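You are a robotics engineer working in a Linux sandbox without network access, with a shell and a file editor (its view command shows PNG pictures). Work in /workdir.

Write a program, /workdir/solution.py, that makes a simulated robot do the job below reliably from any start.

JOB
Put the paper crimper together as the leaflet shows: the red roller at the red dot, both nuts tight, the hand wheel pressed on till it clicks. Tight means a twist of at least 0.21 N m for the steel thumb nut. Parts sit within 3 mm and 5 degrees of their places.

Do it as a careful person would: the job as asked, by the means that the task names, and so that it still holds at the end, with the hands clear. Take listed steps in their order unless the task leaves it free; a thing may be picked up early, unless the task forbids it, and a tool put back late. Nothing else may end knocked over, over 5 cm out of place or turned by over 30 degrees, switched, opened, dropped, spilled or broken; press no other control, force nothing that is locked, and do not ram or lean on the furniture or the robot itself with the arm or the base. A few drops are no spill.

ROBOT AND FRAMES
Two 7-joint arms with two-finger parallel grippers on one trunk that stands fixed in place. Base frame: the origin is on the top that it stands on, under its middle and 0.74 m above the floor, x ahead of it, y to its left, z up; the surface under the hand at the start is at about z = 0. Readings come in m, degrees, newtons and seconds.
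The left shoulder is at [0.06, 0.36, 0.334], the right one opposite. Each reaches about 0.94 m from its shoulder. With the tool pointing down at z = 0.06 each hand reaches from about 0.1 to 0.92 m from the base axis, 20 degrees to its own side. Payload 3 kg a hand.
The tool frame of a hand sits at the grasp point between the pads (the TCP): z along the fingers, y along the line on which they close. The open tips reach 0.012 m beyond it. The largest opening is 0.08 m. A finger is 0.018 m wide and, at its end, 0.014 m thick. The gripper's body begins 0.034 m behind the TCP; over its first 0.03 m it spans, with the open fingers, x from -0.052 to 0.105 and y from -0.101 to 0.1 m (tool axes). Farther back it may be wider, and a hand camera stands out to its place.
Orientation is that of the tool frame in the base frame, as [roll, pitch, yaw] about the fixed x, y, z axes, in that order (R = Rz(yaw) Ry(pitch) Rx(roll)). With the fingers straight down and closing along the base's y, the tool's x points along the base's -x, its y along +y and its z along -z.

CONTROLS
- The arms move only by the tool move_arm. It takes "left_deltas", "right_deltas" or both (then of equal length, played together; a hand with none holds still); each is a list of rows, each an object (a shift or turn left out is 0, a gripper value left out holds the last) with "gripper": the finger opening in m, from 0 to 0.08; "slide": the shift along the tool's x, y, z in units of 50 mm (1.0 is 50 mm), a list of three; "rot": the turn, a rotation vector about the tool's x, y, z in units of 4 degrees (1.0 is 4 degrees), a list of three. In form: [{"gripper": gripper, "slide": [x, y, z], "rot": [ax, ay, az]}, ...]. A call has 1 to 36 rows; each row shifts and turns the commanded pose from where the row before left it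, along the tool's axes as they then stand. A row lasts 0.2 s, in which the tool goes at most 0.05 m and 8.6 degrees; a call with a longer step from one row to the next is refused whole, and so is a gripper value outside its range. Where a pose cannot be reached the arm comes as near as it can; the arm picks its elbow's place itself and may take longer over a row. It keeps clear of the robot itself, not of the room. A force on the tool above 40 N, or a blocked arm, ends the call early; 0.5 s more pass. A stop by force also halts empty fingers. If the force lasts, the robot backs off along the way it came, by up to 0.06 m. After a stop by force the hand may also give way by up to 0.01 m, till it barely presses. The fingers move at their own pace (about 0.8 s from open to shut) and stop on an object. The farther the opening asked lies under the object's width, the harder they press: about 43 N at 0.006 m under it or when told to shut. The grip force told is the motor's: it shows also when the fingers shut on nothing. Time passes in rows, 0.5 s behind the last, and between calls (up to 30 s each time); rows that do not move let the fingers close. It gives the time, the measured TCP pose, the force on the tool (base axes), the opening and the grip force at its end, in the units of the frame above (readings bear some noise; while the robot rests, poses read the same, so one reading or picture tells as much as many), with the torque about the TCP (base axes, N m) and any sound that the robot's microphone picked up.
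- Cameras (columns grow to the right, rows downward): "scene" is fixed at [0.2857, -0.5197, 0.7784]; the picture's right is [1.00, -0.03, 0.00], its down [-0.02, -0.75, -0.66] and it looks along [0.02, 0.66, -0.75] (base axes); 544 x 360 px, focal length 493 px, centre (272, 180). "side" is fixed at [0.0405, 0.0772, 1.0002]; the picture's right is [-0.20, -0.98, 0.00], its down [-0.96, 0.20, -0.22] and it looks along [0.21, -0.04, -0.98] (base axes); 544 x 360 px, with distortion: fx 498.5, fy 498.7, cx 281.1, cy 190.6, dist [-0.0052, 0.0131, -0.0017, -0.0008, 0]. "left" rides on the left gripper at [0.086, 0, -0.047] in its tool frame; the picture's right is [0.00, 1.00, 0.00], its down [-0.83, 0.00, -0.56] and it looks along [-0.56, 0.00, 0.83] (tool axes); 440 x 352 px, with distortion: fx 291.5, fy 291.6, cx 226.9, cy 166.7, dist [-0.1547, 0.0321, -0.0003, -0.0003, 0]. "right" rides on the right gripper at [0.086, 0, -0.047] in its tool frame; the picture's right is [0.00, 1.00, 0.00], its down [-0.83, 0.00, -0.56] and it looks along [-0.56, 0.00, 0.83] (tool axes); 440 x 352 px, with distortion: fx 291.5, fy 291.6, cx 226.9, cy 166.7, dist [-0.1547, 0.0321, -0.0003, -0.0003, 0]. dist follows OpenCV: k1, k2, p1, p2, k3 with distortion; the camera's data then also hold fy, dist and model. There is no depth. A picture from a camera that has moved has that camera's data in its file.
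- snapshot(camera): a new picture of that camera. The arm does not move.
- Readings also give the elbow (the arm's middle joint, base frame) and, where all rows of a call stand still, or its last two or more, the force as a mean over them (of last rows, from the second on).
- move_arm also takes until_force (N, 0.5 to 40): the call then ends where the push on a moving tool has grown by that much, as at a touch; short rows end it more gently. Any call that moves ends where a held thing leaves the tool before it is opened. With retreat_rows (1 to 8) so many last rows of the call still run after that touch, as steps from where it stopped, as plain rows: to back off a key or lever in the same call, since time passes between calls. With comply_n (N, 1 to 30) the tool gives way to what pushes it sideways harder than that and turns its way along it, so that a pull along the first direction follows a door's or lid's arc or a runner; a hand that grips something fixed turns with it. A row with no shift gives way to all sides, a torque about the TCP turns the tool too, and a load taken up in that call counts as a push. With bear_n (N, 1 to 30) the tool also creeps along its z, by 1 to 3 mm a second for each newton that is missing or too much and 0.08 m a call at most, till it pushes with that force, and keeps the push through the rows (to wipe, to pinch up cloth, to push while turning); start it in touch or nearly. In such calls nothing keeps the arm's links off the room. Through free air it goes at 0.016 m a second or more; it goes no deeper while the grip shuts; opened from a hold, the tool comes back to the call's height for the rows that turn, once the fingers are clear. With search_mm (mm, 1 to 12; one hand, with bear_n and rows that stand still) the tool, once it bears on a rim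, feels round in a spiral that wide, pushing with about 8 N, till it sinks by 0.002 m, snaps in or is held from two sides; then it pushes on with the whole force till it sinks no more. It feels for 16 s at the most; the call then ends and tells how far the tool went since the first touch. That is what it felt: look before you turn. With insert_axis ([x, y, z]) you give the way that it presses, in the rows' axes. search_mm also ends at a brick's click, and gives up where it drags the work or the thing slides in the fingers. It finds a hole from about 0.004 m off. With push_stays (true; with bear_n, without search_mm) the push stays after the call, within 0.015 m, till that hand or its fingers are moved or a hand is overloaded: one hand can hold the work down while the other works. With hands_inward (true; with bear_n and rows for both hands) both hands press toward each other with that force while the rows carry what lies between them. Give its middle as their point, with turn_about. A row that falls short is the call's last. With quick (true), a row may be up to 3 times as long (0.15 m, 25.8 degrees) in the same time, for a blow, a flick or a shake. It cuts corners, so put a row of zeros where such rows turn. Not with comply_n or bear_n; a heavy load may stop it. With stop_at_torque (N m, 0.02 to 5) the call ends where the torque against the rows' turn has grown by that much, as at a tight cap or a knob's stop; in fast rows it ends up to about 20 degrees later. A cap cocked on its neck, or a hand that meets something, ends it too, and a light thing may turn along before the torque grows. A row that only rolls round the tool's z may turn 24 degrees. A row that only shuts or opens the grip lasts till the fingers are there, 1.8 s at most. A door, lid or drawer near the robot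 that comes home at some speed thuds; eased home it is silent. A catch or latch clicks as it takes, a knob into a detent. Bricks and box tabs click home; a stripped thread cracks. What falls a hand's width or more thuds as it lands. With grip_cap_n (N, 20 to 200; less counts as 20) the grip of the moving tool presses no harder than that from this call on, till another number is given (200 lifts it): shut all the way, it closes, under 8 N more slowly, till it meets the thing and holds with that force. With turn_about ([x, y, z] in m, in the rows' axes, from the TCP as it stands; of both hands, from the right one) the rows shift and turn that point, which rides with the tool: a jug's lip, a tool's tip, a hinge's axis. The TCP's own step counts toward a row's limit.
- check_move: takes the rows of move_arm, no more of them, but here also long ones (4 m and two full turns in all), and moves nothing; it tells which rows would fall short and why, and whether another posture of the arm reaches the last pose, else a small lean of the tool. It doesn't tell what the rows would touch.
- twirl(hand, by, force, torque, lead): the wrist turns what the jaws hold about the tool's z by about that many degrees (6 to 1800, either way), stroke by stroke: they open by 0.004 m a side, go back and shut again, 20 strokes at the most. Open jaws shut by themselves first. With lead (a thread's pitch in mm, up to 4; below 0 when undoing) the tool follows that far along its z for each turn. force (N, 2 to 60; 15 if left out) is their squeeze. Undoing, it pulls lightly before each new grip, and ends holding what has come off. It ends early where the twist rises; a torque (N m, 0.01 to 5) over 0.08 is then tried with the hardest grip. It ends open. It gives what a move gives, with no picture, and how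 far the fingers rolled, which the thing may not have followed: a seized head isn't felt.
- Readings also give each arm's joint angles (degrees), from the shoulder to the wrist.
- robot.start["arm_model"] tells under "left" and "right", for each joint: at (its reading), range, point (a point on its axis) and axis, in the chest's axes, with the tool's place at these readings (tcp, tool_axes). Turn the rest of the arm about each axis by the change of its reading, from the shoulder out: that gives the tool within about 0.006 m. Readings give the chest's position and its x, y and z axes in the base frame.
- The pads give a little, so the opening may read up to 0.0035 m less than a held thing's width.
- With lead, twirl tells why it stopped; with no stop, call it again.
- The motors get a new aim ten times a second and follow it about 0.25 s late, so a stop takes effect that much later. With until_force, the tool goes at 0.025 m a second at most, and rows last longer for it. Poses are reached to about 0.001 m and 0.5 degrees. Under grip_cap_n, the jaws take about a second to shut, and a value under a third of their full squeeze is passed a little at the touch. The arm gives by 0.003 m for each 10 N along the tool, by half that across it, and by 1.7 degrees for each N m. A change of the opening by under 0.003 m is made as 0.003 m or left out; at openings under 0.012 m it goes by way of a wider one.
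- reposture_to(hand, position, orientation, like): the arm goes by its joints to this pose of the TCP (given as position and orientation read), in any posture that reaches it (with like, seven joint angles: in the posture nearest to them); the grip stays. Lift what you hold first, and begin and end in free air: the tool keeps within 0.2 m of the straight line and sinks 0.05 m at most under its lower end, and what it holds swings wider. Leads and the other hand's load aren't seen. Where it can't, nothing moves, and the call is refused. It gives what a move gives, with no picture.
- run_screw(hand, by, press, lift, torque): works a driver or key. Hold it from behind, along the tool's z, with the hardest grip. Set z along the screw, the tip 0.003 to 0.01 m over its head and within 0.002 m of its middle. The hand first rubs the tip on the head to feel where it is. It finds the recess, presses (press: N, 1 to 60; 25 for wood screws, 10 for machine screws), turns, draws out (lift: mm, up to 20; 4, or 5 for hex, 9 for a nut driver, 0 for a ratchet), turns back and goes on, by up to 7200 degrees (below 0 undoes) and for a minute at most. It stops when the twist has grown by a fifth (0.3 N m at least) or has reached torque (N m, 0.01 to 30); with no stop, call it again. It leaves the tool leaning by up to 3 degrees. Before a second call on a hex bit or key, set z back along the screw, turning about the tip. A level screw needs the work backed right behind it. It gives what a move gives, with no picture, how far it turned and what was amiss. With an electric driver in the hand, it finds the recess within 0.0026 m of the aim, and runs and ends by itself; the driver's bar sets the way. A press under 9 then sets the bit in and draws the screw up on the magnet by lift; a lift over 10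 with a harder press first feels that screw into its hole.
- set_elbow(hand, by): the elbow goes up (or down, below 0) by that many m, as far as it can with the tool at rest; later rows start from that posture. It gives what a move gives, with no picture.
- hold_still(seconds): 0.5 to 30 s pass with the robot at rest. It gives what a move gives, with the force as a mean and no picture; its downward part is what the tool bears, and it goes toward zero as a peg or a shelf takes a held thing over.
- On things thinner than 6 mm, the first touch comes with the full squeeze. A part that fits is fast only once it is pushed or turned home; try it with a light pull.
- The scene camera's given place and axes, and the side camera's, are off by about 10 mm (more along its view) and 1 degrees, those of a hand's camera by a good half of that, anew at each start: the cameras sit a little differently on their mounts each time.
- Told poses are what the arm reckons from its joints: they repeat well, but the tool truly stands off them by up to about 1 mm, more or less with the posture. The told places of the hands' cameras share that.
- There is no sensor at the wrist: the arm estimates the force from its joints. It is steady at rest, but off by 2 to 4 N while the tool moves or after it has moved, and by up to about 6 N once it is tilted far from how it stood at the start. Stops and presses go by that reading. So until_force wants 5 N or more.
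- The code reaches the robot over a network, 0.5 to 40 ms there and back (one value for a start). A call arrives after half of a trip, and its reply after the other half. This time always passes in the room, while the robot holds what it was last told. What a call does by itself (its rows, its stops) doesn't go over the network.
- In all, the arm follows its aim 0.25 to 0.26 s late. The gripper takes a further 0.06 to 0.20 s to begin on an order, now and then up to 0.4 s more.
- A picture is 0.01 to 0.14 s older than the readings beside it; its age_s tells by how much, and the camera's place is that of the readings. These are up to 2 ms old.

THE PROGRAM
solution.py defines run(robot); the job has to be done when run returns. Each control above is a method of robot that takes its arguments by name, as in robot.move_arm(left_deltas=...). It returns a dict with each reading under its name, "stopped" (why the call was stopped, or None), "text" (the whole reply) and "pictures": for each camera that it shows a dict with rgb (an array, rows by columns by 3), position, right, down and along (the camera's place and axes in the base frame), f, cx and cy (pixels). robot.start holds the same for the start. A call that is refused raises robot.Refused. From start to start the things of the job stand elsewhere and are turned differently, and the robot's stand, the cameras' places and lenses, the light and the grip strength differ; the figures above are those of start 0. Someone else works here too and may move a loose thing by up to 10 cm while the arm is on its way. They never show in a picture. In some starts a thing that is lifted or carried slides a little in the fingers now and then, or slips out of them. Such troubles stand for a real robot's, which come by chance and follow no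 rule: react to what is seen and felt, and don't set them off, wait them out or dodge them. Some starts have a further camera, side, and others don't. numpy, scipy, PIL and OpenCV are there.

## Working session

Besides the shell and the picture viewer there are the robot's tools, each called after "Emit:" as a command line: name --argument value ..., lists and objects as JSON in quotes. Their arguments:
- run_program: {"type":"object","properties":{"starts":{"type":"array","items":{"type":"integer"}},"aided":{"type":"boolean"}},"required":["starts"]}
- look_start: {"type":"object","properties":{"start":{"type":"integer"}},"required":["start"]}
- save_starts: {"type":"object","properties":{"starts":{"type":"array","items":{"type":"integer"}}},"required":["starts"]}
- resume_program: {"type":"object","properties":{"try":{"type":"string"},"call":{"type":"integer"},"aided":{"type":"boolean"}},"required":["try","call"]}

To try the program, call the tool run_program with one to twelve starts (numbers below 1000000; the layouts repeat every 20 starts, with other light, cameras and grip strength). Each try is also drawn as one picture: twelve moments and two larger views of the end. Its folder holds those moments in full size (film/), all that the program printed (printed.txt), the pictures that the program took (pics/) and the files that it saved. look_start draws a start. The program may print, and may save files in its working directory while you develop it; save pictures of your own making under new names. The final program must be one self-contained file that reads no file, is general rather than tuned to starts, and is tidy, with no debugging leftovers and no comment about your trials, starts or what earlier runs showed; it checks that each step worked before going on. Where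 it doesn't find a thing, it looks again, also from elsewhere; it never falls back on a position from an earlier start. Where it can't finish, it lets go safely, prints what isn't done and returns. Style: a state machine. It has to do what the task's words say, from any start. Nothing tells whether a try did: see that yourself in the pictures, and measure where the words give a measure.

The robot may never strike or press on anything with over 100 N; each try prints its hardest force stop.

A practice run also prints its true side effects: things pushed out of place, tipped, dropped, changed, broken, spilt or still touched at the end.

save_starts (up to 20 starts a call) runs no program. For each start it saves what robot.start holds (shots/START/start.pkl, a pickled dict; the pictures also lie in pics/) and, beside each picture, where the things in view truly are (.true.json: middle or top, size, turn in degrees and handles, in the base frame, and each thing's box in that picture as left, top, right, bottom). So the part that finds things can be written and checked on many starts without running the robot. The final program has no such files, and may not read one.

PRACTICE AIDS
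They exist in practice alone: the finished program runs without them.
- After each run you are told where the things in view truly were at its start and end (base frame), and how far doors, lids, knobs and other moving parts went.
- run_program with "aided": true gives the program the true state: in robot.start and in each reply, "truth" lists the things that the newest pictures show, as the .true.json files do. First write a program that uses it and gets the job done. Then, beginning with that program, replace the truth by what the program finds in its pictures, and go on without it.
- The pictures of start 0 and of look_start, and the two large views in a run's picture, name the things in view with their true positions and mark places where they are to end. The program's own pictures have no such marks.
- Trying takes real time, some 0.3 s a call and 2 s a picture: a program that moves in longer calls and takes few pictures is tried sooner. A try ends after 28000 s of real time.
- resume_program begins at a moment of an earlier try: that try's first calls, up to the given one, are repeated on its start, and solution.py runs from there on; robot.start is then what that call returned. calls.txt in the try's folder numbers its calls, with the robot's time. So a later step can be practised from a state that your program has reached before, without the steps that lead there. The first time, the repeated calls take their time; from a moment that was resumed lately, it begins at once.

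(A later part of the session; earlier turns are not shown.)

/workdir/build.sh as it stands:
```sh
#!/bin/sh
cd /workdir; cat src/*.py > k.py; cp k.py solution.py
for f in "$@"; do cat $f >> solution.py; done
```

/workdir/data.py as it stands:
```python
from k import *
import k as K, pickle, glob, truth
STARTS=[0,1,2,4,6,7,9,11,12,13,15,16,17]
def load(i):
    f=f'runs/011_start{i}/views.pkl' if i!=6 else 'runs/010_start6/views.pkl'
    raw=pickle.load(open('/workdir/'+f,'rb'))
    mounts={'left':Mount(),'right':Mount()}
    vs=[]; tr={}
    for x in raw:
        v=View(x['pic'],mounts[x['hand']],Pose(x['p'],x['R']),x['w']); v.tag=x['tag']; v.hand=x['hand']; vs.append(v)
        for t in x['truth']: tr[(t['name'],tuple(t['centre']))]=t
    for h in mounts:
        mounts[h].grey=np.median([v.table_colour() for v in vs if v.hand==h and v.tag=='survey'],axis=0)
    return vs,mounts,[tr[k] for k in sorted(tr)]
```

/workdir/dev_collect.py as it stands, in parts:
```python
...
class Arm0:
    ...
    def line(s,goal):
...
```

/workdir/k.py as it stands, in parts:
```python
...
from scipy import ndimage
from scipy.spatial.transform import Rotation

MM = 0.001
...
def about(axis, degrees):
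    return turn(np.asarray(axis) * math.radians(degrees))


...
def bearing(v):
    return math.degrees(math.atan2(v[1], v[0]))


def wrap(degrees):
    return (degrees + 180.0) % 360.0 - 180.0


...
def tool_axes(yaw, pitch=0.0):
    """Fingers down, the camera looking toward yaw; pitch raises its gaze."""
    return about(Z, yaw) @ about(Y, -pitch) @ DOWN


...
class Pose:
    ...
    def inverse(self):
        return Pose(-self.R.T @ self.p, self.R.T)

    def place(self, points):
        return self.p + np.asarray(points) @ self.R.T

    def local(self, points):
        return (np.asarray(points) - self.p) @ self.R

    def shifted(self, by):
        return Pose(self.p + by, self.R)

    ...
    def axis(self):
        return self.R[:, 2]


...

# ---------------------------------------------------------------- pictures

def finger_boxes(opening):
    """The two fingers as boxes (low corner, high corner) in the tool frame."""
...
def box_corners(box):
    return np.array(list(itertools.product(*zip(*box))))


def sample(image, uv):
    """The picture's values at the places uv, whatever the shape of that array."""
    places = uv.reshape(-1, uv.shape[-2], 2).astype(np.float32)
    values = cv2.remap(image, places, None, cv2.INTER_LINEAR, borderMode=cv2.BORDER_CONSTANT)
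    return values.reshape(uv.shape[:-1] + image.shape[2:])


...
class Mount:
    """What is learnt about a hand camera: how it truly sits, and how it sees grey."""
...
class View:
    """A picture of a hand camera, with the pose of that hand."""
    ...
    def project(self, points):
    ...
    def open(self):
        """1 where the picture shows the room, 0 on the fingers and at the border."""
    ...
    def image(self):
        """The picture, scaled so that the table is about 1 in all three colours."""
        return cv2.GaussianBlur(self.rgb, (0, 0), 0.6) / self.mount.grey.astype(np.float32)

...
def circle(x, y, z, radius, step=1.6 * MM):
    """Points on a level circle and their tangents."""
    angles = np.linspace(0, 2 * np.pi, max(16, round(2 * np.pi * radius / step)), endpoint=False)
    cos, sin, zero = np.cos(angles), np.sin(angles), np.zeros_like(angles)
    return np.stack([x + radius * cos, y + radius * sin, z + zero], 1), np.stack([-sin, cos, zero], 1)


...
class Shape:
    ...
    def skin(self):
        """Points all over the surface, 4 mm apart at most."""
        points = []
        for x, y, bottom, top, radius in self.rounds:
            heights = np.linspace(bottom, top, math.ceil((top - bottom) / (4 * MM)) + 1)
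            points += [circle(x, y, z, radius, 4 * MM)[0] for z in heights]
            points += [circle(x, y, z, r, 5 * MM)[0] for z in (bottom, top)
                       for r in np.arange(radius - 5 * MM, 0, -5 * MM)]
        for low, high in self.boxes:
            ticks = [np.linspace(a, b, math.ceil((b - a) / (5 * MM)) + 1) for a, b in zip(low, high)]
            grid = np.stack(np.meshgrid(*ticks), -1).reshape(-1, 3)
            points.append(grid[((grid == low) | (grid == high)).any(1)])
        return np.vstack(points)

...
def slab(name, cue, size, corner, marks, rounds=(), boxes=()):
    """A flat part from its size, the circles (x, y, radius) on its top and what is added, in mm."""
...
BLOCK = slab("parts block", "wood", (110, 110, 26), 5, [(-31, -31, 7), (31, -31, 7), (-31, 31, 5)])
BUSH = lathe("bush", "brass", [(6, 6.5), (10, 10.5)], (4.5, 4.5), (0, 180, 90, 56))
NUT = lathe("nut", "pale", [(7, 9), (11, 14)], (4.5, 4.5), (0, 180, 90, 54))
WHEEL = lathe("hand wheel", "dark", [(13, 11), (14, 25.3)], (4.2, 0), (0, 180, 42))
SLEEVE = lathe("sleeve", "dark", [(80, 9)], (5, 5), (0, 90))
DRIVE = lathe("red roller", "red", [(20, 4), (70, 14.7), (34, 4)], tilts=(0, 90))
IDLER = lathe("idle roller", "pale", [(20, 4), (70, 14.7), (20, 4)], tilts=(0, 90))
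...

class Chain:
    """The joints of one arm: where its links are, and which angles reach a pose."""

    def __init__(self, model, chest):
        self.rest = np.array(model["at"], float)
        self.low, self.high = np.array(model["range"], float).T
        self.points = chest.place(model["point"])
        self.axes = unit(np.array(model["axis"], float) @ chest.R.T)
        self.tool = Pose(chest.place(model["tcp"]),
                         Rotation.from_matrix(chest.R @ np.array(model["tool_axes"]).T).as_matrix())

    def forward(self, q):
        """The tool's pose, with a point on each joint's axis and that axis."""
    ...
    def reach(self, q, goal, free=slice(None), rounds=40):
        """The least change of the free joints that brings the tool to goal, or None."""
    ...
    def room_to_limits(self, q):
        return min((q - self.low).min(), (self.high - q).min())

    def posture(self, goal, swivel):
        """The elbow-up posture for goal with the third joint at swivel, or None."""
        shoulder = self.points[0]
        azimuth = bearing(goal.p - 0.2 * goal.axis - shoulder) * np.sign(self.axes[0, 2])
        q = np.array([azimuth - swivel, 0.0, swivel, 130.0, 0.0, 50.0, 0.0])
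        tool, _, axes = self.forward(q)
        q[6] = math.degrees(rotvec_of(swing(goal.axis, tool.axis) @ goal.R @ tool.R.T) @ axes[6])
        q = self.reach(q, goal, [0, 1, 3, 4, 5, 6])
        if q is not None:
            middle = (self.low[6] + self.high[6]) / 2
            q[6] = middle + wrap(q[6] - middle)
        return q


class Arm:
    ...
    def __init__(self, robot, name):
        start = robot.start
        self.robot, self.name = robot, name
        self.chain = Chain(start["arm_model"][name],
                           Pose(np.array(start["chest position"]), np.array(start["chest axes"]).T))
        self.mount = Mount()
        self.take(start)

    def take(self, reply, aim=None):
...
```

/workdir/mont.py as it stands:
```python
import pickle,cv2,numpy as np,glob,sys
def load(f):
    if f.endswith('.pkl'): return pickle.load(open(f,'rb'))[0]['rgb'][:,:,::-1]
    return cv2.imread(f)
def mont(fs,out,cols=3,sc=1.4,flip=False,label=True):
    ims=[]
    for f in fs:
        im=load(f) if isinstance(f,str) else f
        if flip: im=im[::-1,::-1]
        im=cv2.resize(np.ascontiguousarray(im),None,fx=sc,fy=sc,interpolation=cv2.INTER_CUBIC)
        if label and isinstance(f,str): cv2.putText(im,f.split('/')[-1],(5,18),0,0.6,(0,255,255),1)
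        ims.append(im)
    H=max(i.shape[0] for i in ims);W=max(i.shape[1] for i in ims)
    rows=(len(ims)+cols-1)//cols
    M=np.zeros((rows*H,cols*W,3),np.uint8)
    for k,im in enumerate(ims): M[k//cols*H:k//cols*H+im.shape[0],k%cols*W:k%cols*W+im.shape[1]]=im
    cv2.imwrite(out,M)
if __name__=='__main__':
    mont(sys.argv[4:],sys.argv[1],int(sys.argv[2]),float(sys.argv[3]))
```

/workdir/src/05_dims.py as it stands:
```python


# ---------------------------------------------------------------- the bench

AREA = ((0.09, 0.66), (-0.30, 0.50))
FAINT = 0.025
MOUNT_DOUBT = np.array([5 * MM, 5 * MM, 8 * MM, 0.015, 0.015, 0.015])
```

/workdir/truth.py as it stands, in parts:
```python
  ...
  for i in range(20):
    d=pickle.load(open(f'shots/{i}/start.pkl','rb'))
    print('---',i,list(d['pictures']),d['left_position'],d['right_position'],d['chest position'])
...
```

Emit:
run_program --starts '[18]' --aided true

```text
start 18: the program ran to its end; ended at 30 s after 25 calls; force stops 0; side effects: none; picture: runs/012_start18/film.png
truly, at the start (base frame, m): brass bush middle [0.289, 0.275, 0.008], turned -116.0 degrees; brass bush middle [0.497, 0.214, 0.008], turned 10.0 degrees; spacer sleeve middle [0.483, 0.342, 0.066], turned -87.0 degrees; idle roller middle [0.414, 0.206, 0.055], turned 110.0 degrees; brass bush middle [0.365, 0.02, 0.008], turned -20.0 degrees; brass bush middle [0.382, -0.036, 0.008], turned 86.0 degrees; spacer sleeve middle [0.471, -0.19, 0.066], turned -99.0 degrees; drive roller middle [0.44, -0.014, 0.062], turned -60.0 degrees; bearing plate middle [0.281, 0.126, 0.005], turned -76.0 degrees; steel thumb nut middle [0.344, 0.249, 0.009], turned -143.0 degrees; steel thumb nut middle [0.337, -0.056, 0.009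], turned 22.0 degrees; hand wheel middle [0.48, 0.077, 0.014], turned -93.0 degrees; paper crimper leaflet middle [0.643, 0.111, 0.133], turned -88.0 degrees; parts block middle [0.445, -0.155, 0.022], turned -99.0 degrees; heart tile middle [0.378, -0.283, 0.013], turned -86.0 degrees; brass thumb nut middle [0.508, -0.33, 0.009], turned 90.0 degrees
truly, at the end (base frame, m): brass bush middle [0.289, 0.275, 0.008], turned -116.0 degrees; brass bush middle [0.497, 0.214, 0.008], turned 10.0 degrees; spacer sleeve middle [0.483, 0.342, 0.066], turned -87.0 degrees; idle roller middle [0.414, 0.206, 0.055], turned 110.0 degrees; brass bush middle [0.365, 0.02, 0.008], turned -20.0 degrees; brass bush middle [0.382, -0.036, 0.008], turned 86.0 degrees; spacer sleeve middle [0.471, -0.19, 0.066], turned -99.0 degrees; drive roller middle [0.44, -0.014, 0.062], turned -60.0 degrees; bearing plate middle [0.281, 0.126, 0.005], turned -76.0 degrees; steel thumb nut middle [0.344, 0.249, 0.009], turned -143.0 degrees; steel thumb nut middle [0.337, -0.056, 0.009], turned 22.0 degrees; hand wheel middle [0.48, 0.077, 0.014], turned -93.0 degrees; parts block middle [0.453, 0.31, 0.022], turned -87.0 degrees; paper crimper leaflet middle [0.643, 0.111, 0.133], turned -88.0 degrees; parts block middle [0.445, -0.155, 0.022], turned -99.0 degrees; heart tile middle [0.378, -0.283, 0.013], turned -86.0 degrees
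[ 4.96 -3.27 -1.69  0.71  9.95 -2.57] [array([407.85,  75.37,   9.  ]), array([280.96, 125.52,   5.  ]), array([ 444.58, -154.44,   13.  ]), array([453.35, 309.93,  13.  ])]
```

```bash
cd /workdir && cat > t3.py <<'EOF'
from k import *
import pickle
from mont import mont
ims=[]
G=np.stack(np.meshgrid(np.arange(0.0,0.8,.002),np.arange(0.7,0.3,-.002),[0.0]),-1)[:,:,0]
for i in range(20):
    d=pickle.load(open(f'shots/{i}/start.pkl','rb'))
    v=View(d['pictures']['scene'],Mount(),None,0)
    im=np.clip(sample(v.rgb,v.project(G))*1.2,0,255).astype(np.uint8)[:,:,::-1].copy()
    for y in (0.45,0.5,0.55,0.6):
        r=int((0.7-y)/.002); cv2.line(im,(0,r),(30,r),(0,255,255),1);cv2.line(im,(200,r),(215,r),(0,255,255),1); cv2.putText(im,str(y),(32,r+4),0,0.4,(0,255,255))
    cv2.putText(im,str(i),(370,20),0,0.6,(0,0,255),2); ims.append(im)
mont(ims,'v/m.png',4,1)
EOF
python3 t3.py
```

```text
(no output)
```

View /workdir/v/m.png

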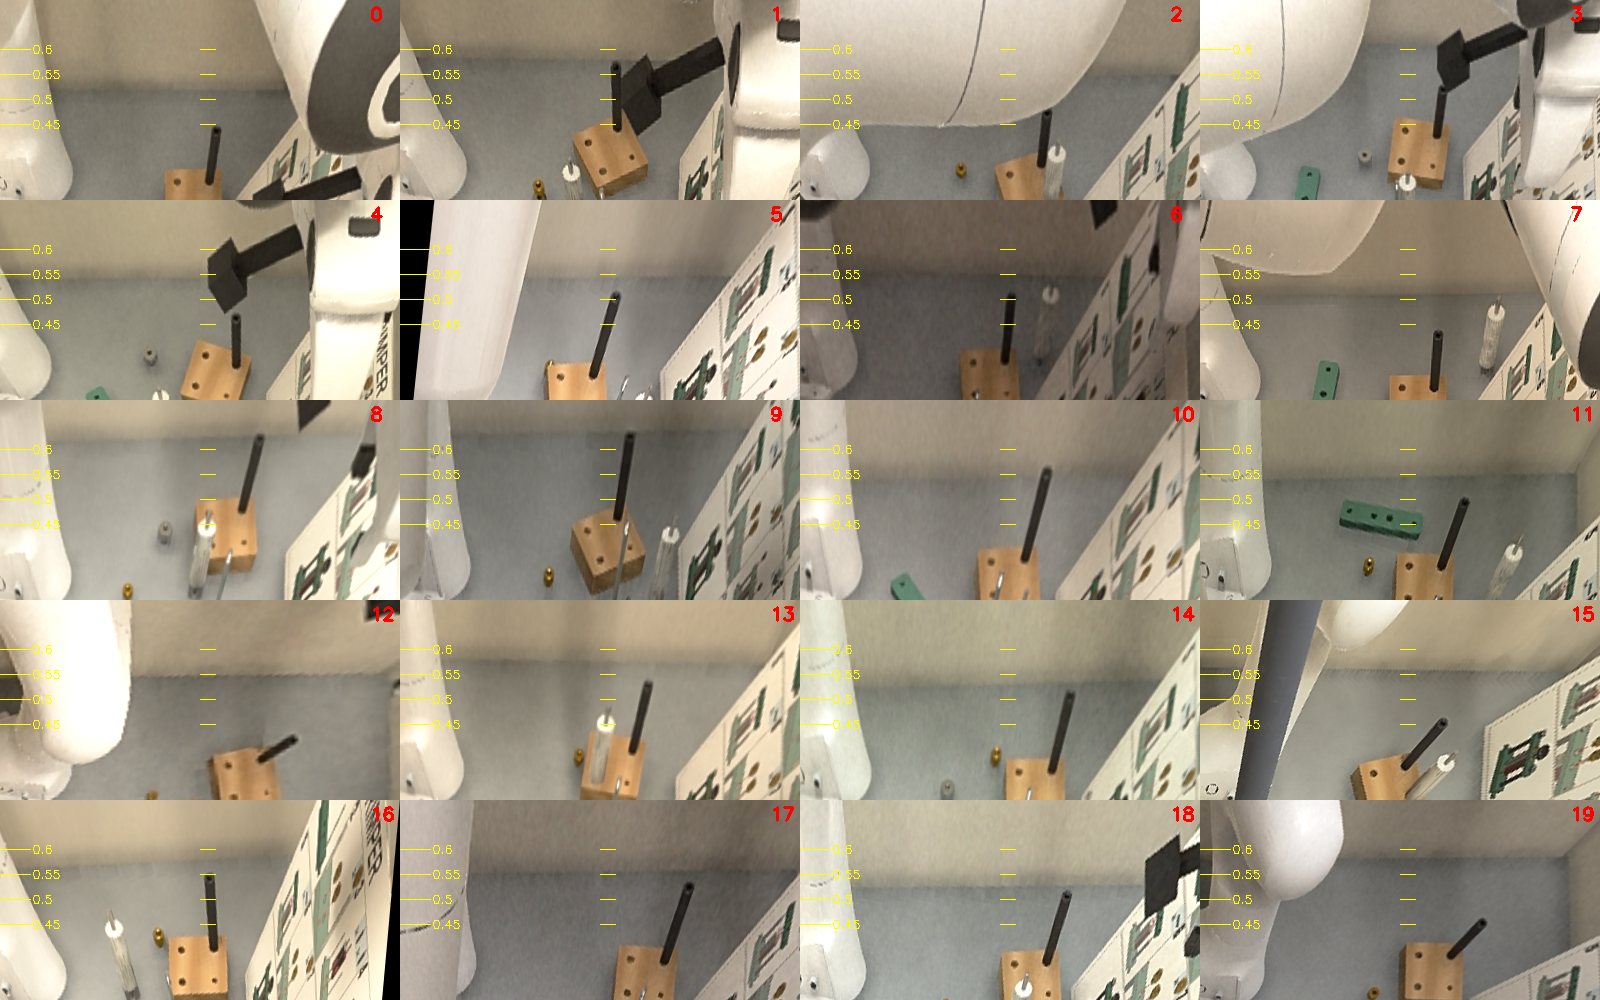

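```bash
cd /workdir && cat > t3.py <<'EOF'
from data import *
from mont import mont
ims=[]
cal=pickle.load(open('cal.pkl','rb'))
for i in (0,2,6,9,11,12,16,17):
    vs,m,tr=load(i)
    ims.append(np.clip(vs[0].image[::-1,::-1,::-1]*120,0,255).astype(np.uint8).copy())
    cv2.putText(ims[-1],str(i),(10,340),0,0.8,(0,0,255),2)
mont(ims,'v/m.png',4,1.0)
EOF
python3 t3.py
```

```text
(no output)
```

View /workdir/v/m.png

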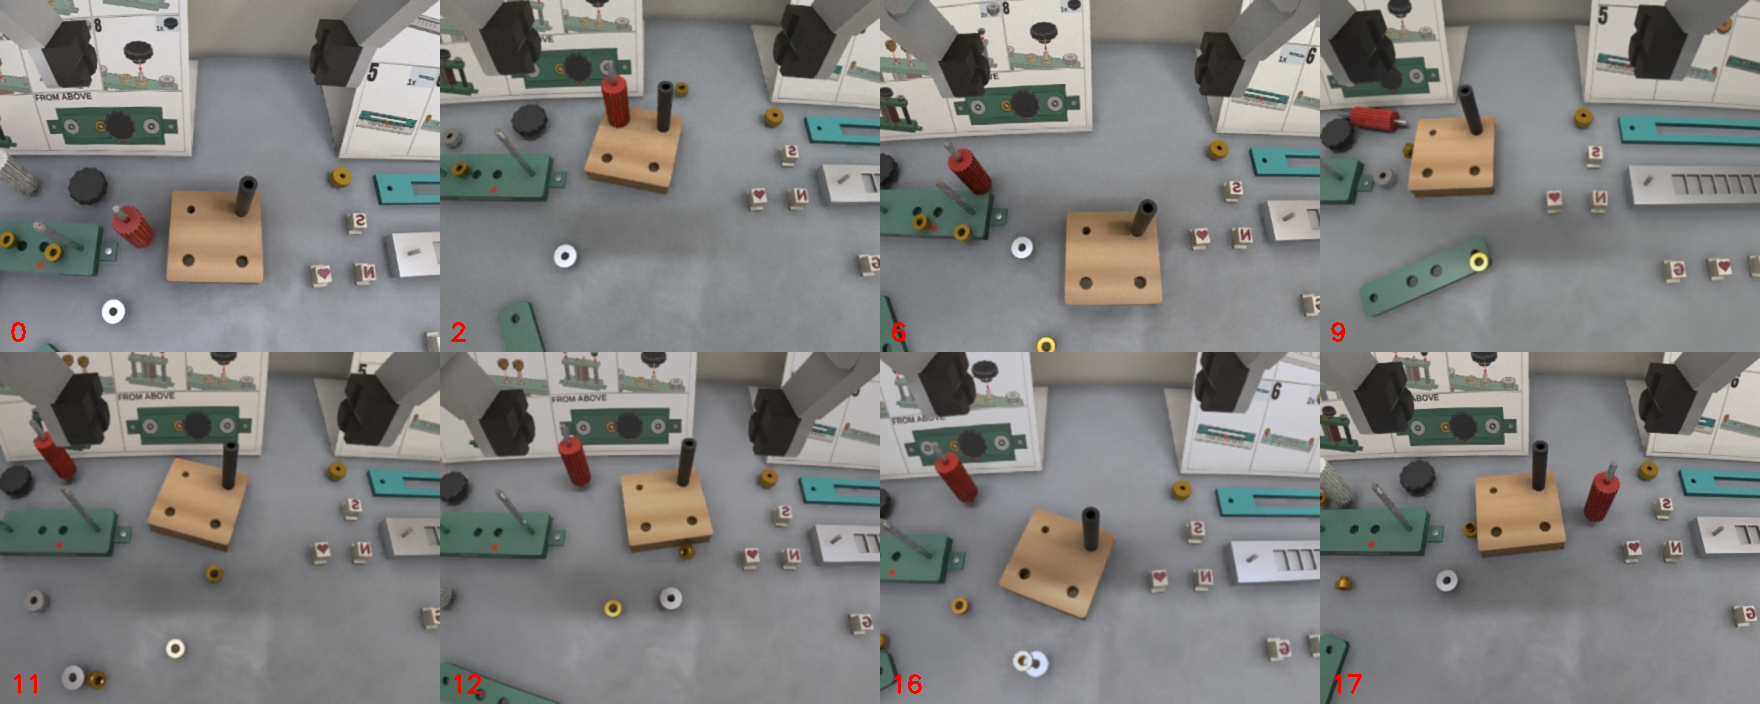

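```bash
cd /workdir && cat > t3.py <<'EOF'
from data import *
from mont import mont
ims=[]
cal=pickle.load(open('cal.pkl','rb'))
vs,m,tr=load(0)
for h in m: m[h].error=cal[0,h][0]
def ann(v,im,sc):
    for c,r,zs in (((0,0),0.07,(0,0.05,0.1)),((0.06,0.36),0.1,(0,0.15,0.33)),((0.06,-0.36),0.1,(0,0.15,0.33))):
        for z in zs:
            for u in v.project(circle(*c,z,r,0.01)[0]): cv2.circle(im,tuple((u*sc).astype(int).tolist()),1,(0,255,255),-1)
    return im
for v in [vs[3],vs[6],vs[7],vs[-1]]:
    ims.append(ann(v,cv2.resize(np.clip(v.image[:,:,::-1]*120,0,255).astype(np.uint8),None,fx=1.4,fy=1.4),1.4))
for i,c in ((0,'scene'),(15,'scene')):
    d=pickle.load(open(f'shots/{i}/start.pkl','rb')); v=View(d['pictures'][c],Mount(),None,0)
    ims.append(ann(v,cv2.resize(v.rgb[:,:,::-1].astype(np.uint8),None,fx=1.4,fy=1.4),1.4)[:,:616])
mont(ims,'v/m.png',3,1.0)
m=d['arm_model']['right']; 
for k in m: print(k,np.round(m[k],3).tolist())
EOF
python3 t3.py
```

```text
at [33.61, 15.13, 4.65, 90.21, -1.27, 74.72, 38.47]
range [[-164.0, 164.0], [-99.0, 99.0], [-164.0, 164.0], [6.0, 174.0], [-164.0, 164.0], [-33.0, 179.0], [-209.0, 119.0]]
point [[0.06, -0.36, 0.0], [0.06, -0.36, 0.0], [0.129, -0.314, 0.305], [0.191, -0.265, 0.284], [0.499, -0.022, 0.262], [0.499, -0.022, 0.262], [0.568, 0.032, 0.155]]
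axis [[0.0, 0.0, 1.0], [-0.554, 0.833, 0.0], [0.217, 0.144, 0.965], [-0.617, 0.787, 0.021], [0.756, 0.6, -0.264], [-0.622, 0.783, -0.0], [0.0, -0.0, -1.0]]Traceback (most recent call last):
  File "/workdir/t3.py", line 19, in <module>
    for k in m: print(k,np.round(m[k],3).tolist())
                        ~~~~~~~~^^^^^^^^
    return _wrapfunc(a, 'round', decimals=decimals, out=out)
    return _wrapit(obj, method, *args, **kwds)
    result = getattr(arr, method)(*args, **kwds)
numpy._core._exceptions._UFuncOutputCastingError: Cannot cast ufunc 'multiply' output from dtype('float64') to dtype('bool') with casting rule 'same_kind'
```

View /workdir/v/m.png

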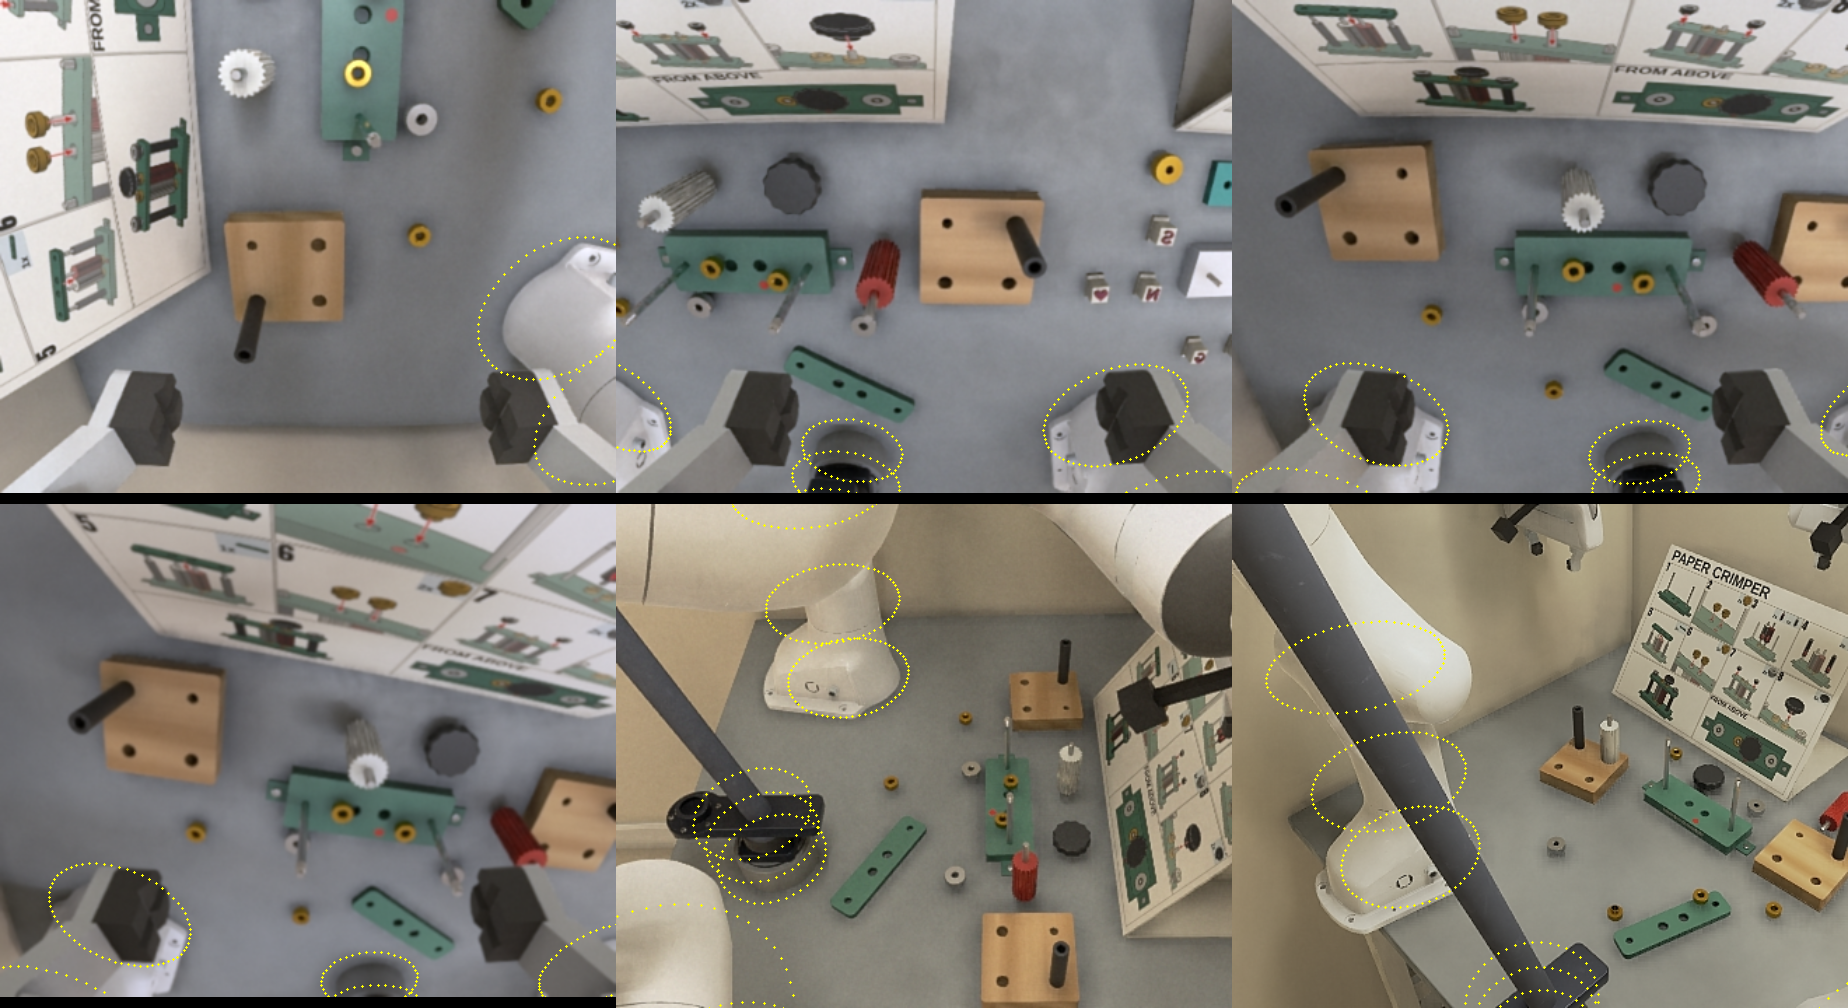

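```bash
cd /workdir && python3 - <<'EOF'
s=open('src/40_kin.py').read()
s=s.replace("class Chain:","# ---------------------------------------------------------------- the arms\n\nclass Chain:",1)
s+='''
    def balls(self, q):
        """Balls (x, y, z, radius) that cover the arm: wrist, forearm, elbow, then upper arm and foot."""
        tool, points, axes = self.forward(q)
        shoulder, elbow, wrist, along, side = points[0], points[3], points[5], axes[4], -axes[5]
        return np.array(
            [(*(tool.p - back * tool.axis), 0.05) for back in (0.16, 0.2, 0.25)]
            + [(*(wrist - back * along + out * side), radius) for back, out, radius in (
                (0, 0, 0.055), (0, 0.075, 0.058), (0.06, 0.085, 0.042), (0.12, 0.075, 0.045),
                (0.18, 0.035, 0.055), (0.25, 0, 0.062), (0.32, 0, 0.062))]
            + [(*(elbow + out * axes[3]), 0.062) for out in (-0.055, 0, 0.055)]
            + [(*(shoulder + out * axes[2]), 0.064) for out in (0.1, 0.17, 0.24)]
            + [(*(shoulder + out * axes[1]), 0.068) for out in (-0.065, 0.065)]
            + [(*(shoulder - down * Z), radius) for down, radius in ((0.1, 0.075), (0.2, 0.07), (0.3, 0.085))])
'''
open('src/40_kin.py','w').write(s)
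s=open('src/15_shapes.py').read()
s=s.replace('''ticks = [np.linspace(a, b, math.ceil((b - a) / (5 * MM)) + 1) for a, b in zip(low, high)]''','''step = 10 * MM if (high - low).max() > 0.3 else 5 * MM
            ticks = [np.linspace(a, b, math.ceil((b - a) / step) + 1) for a, b in zip(low, high)]''')
s=s.replace('"""Points all over the surface, 4 mm apart at most."""','"""Points all over the surface, closer together than a finger is thick."""')
s=s.replace('''BUSH = lathe''','''LEAFLET = slab("leaflet", "paper", (328, 420, 2), 0, [])
BUSH = lathe''')
open('src/15_shapes.py','w').write(s)
EOF
cat > src/50_room.py <<'EOF'


# ---------------------------------------------------------------- keeping clear

HAND = MM * np.array([((-24, -103, -65), (24, 103, -34)), ((-33, -103, -110), (33, 103, -65)),
                      ((-25, -106, -145), (25, 100, -100)), ((-45, -45, -210), (45, 45, -100)),
                      ((-53, -17, -80), (-24, 17, -38)), ((20, -6, -100), (80, 6, -60)),
                      ((66, -14, -78), (108, 14, -40))], float)
HAND_CORNERS = np.vstack([box_corners(box) for box in HAND])
STAND = np.array([(0, 0, 0.03, 0.075), (0, 0, 0.09, 0.085)] + [(0, 0, z, 0.03) for z in np.arange(0.18, 1.0, 0.04)])
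OUTER_LINKS = slice(13)


def box_gap(boxes, points, radii=0.0):
    """The least distance between some boxes and some balls; below 0 where they overlap."""
    if not len(points):
        return 1.0
    beyond = np.maximum(boxes[:, None, 0] - points, points - boxes[:, None, 1])
    return (np.linalg.norm(np.maximum(beyond, 0), axis=2) + np.minimum(beyond.max(2), 0) - radii).min()


def ball_gap(balls, points, radii=0.0):
    return (cdist(balls[:, :3], points) - balls[:, 3:] - radii).min() if len(points) else 1.0


class Surroundings:
    """All that an arm must keep clear of: the table, the walls, things and the rest of the robot."""

    def __init__(self, things, walls):
        self.points = np.vstack([np.zeros((0, 3))] + [thing.skin for thing in things])
        self.walls = walls

    def bounds_gap(self, points, radii=0.0):
        return min((points[:, 2] - radii).min(), ((self.walls - points[:, :2]).min(1) - radii).min())

    def near(self, place, reach):
        return self.points[(np.abs(self.points - place) < reach).all(1)]

    def finger_gap(self, tool, opening):
        fingers = finger_boxes(opening)
        corners = tool.place(np.vstack([box_corners(box) for box in fingers[::3]]))
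        return min(box_gap(fingers, tool.local(self.near(tool.p, opening / 2 + 0.045))), self.bounds_gap(corners))

    def hand_gap(self, tool):
        points = tool.local(self.near(tool.p - 0.1 * tool.axis, 0.17))
        points = points[(np.abs(points - (0.027, 0, -0.12)) < (0.11, 0.135, 0.12)).all(1)]
        return min(box_gap(HAND, points), self.bounds_gap(tool.place(HAND_CORNERS)),
                   box_gap(HAND, tool.local(STAND[:, :3]), STAND[:, 3]) - 5 * MM)

    def load_gap(self, points):
        """The room around a thing that is carried."""
        middle = points.mean(0)
        near = self.near(middle, np.abs(points - middle).max() + 0.03)
        return min(cdist(points[::3], near).min() if len(near) else 1.0, self.bounds_gap(points))

    def arm_gap(self, arm, q):
        """The room around an arm's links, and between that arm and the rest of the robot."""
        tool, balls = arm.chain.forward(q)[0], arm.chain.balls(q)
        links, robot = balls[OUTER_LINKS], np.vstack([STAND, arm.twin.chain.balls(arm.twin.parked)])
        body = np.vstack([robot, balls[OUTER_LINKS.stop:]])
        return min(ball_gap(links, self.points[self.points[:, 2] > (links[:, 2] - links[:, 3]).min() - 0.03]),
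                   self.bounds_gap(links[:, :3], links[:, 3]),
                   ball_gap(links, robot[:, :3], robot[:, 3]) - ROBOT_GAP,
                   ball_gap(links[:5], body[:, :3], body[:, 3]) - ROBOT_GAP,
                   box_gap(HAND, tool.local(body[:, :3]), body[:, 3]) - ROBOT_GAP)

    def posture(self, arm, tool):
        """The arm's most comfortable joint angles for a pose, with a cost; None if there are none."""
        best = (math.inf, None)
        for swivel in SWIVELS:
            cost = abs(swivel) / 150
            q = arm.chain.posture(tool, swivel) if cost < best[0] else None
            if q is not None and q[3] > STRETCHED:
                cost += (shortfall(self.arm_gap(arm, q), 4 * MM, 30 * MM) + max(0, 60 - q[3]) / 40
                         + shortfall(arm.chain.room_to_limits(q), 3, 25))
                best = min(best, (cost, q), key=lambda pair: pair[0])
        return best


def shortfall(room, least, ample):
    """A cost that is 0 with ample room, 3 with the least that will do, and endless below."""
    return math.inf if room < least else 3 * max(0.0, (ample - room) / (ample - least)) ** 2
EOF
cat >> src/05_dims.py <<'EOF'
ROBOT_GAP = 10 * MM
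SWIVELS = (0, 15, -15, 30, -30, 50, -50)
STRETCHED = 38
EOF
sed -i 's/^from scipy.spatial.transform/from scipy.spatial.distance import cdist\nfrom scipy.spatial.transform/' src/00_head.py
cat > src/55_plan.py <<'EOF'


# ---------------------------------------------------------------- choosing a grasp

# Where a round part may be held: the height and the radius of a band, and a cost.
BANDS = {BUSH: [(3, 10.5, 0)], NUT: [(3.5, 14, 0)], WHEEL: [(6.5, 25.5, 0)], SLEEVE: [(34, 9, 0), (24, 9, 0.5)],
         DRIVE: [(42, 4, 0), (20, 15, 1), (8, 15, 1.3)], IDLER: [(45, 4, 0), (27, 15, 1), (15, 15, 1.3)]}


@dataclass
class Stance:
    """A pose of the hand with the opening that it has there, the joint angles and their cost."""

    tool: Pose
    opening: float
    cost: float
    q: np.ndarray = None


@dataclass
class Plan:
    """How one arm takes a thing and where it puts it; hold is the thing's pose in the tool frame."""

    arm: Arm
    hold: Pose
    width: float
    pick: Stance
    put: Stance
    cost: float


def holds(thing):
    """The ways to hold a thing: a cost, the width, its pose in the tool frame, and its poses to start from."""
    shape, pose = thing.shape, thing.pose
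    if shape.is_round:
        if abs(pose.axis[2]) > 0.99:
            leans = [(round(thing.tilt / 180) * 180, range(0, 360, 10))]
        else:
            leans = [(thing.tilt, [bearing(pose.axis)]), (-thing.tilt, [bearing(-pose.axis)])]
        for (height, radius, cost), depth, pitch, (lean, yaws) in itertools.product(
                BANDS[shape], (3, 5, 7, 8.5, 10), range(-30, 65, 5), leans):
            if radius > 5 or abs(wrap(lean + pitch)) < 20:
                R = tool_axes(0, pitch).T @ about(Y, lean)
                yield (cost + depth / 15 + abs(wrap(lean + pitch)) / 30 + abs(pitch) / 60, 2 * radius * MM,
                       Pose((depth * Z - height * R[:, 2]) * MM, R),
                       [Pose(pose.p, about(Z, yaw) @ about(Y, lean)) for yaw in yaws])
    else:
        for along, pitch in itertools.product(range(-65, 66, 13), range(-15, 35, 5)):
            R = tool_axes(0, pitch).T
            yield (abs(along) / 40 + abs(pitch) / 15, 2 * shape.boxes[0, 1, 1], Pose(8.5 * MM * Z - along * MM * R[:, 0], R),
                   [pose, Pose(pose.p, pose.R @ about(Z, 180))])


def stances(poses, hold, width, around):
    """The hand's poses that hold a thing in one of these poses and have room, best first."""
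    found = []
    for pose in poses:
        tool = pose @ hold.inverse()
        for cost, gap in ((0.0, 7 * MM), (0.4, 4 * MM), (1.2, 2 * MM)):
            opening = max(width + 2 * gap, 14 * MM)
            cost += shortfall(around.finger_gap(tool, opening), 1.2 * MM, 5 * MM) / 2
            if cost < math.inf:
                found.append(Stance(tool, opening, cost))
                if cost < 0.4:
                    break
    for stance in found:
        stance.cost += shortfall(around.hand_gap(stance.tool), 2.5 * MM, 14 * MM)
    return sorted((stance for stance in found if stance.cost < math.inf), key=lambda stance: stance.cost)


def best_stance(arm, candidates, around, limit):
    """The cheapest of the candidates that the arm reaches and can rise from, if it costs under limit."""
    best = None
    for stance in candidates:
        if stance.cost >= limit:
            break
        if arm.shuns(stance.tool):
            continue
        cost, q = around.posture(arm, stance.tool)
        if q is None:
            continue
        cost += stance.cost + abs(q[6] - arm.chain.middle[6]) / 600
        above = [stance.tool.shifted(rise * Z) for rise in (0.01, 0.03, 0.06, 0.1)]
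        if cost < limit and arm.chain.reach(q, above[-1]) is not None and all(
                around.hand_gap(tool) > 2 * MM and around.finger_gap(tool, stance.opening) > MM for tool in above):
            best, limit = replace(stance, cost=cost, q=q), cost
    return best


def plan_move(thing, goals, arms, around, limit=20.0):
    """The best plan to bring a thing to one of the goal poses, or None; arms maps each arm to a cost."""
    best = None
    for cost, width, hold, starts in sorted(holds(thing), key=lambda way: way[0]):
        if cost >= limit:
            break
        if box_gap(HAND, hold.place(thing.shape.skin)) < 3 * MM:
            continue
        picks = stances(starts, hold, width, around)
        puts = stances(goals, hold, width, around) if picks else []
        for arm, extra in arms.items() if puts else ():
            pick = best_stance(arm, picks, around, limit - cost - extra - puts[0].cost)
            put = pick and best_stance(arm, puts, around, limit - cost - extra - pick.cost)
            if put:
                limit = cost + extra + pick.cost + put.cost
                best = Plan(arm, hold, width, pick, put, limit)
    return best
EOF
python3 - <<'EOF'
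s=open('/workdir/src/40_kin.py').read()
s=s.replace('''        self.points = chest''','''        self.middle = (self.low + self.high) / 2
        self.points = chest''')
s=s.replace('''            middle = (self.low[6] + self.high[6]) / 2
            q[6] = middle + wrap(q[6] - middle)''','''            q[6] = self.middle[6] + wrap(q[6] - self.middle[6])''')
open('/workdir/src/40_kin.py','w').write(s)
s=open('/workdir/src/45_arm.py').read()
s=s.replace('''        self.take(start)
''','''        self.twin = None
        self.parked = np.array(PARKED[name], float)
        self.failed = []
        self.take(start)

    def shuns(self, tool):
        """Whether the arm has failed at about this pose before."""
        return any(distance < 15 * MM and angle < 14 for distance, angle in map(tool.apart, self.failed))
''',1)
open('/workdir/src/45_arm.py','w').write(s)
EOF
./build.sh; cat > t4.py <<'EOF'
from k import *
import pickle
np.set_printoptions(precision=3,suppress=True,linewidth=200)
d=pickle.load(open('shots/0/start.pkl','rb'))
ch={n:Chain(d['arm_model'][n],Pose(np.array(d['chest position']),np.array(d['chest axes']).T)) for n in ('left','right')}
for n,q in (('left',[0,-35,15,115,8,80,-45]),('left',[-5,-45,15,125,10,80,-120]),('left',[0,-50,10,130,8,80,-135]),('right',[-20,-30,0,130,0,80,-45]),('right',[-35,-30,0,130,0,80,-45])):
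    q=np.array(q,float); t,p,a=ch[n].forward(q); b=ch[n].balls(q)
    print(n,t.p,t.axis,bearing(-t.R[:,0]),'elbow',p[3],'maxy',(b[:,1]+b[:,3]).max(),'miny',(b[:,1]-b[:,3]).min(),'minx',(b[:,0]-b[:,3]).min(),'hand y',t.place(HAND_CORNERS)[:,1].max())
q=ch['left'].posture(Pose(np.array([.3,.38,.62]),tool_axes(90)),10);print(q)
EOF
python3 t4.py
```

```text
left [0.444 0.206 0.612] [ 0.319 -0.066 -0.946] -60.33710118436319 elbow [-0.056  0.339  0.639] maxy 0.4931999999404004 miny 0.09375877401320475 minx -0.12963378303479775 hand y 0.31013190404764
left [0.407 0.245 0.586] [ 0.322 -0.03  -0.946] -125.98798662386343 elbow [-0.105  0.324  0.614] maxy 0.49295241271751866 miny 0.12740122992895875 minx -0.17199277187482837 hand y 0.34174338729106357
left [0.381 0.264 0.578] [ 0.33  -0.049 -0.943] -141.05902193009226 elbow [-0.13   0.346  0.599] maxy 0.4931999999404004 miny 0.1503471747285844 minx -0.19798077990178226 hand y 0.37118451609977693
right [ 0.43  -0.494  0.457] [ 0.  0. -1.] 24.995592488801297 elbow [-0.021 -0.33   0.649] maxy -0.2164906093537468 miny -0.5929183324754439 minx -0.11676070082715918 hand y -0.38720197036205284
right [ 0.383 -0.586  0.457] [ 0.  0. -1.] 9.995592488801282 elbow [-0.011 -0.31   0.649] maxy -0.2030716979219897 miny -0.6547125657364075 minx -0.10447040474504377 hand y -0.47856446104648265
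[-28.134 -48.43   10.    115.29    8.083 112.509  71.65 ]
```

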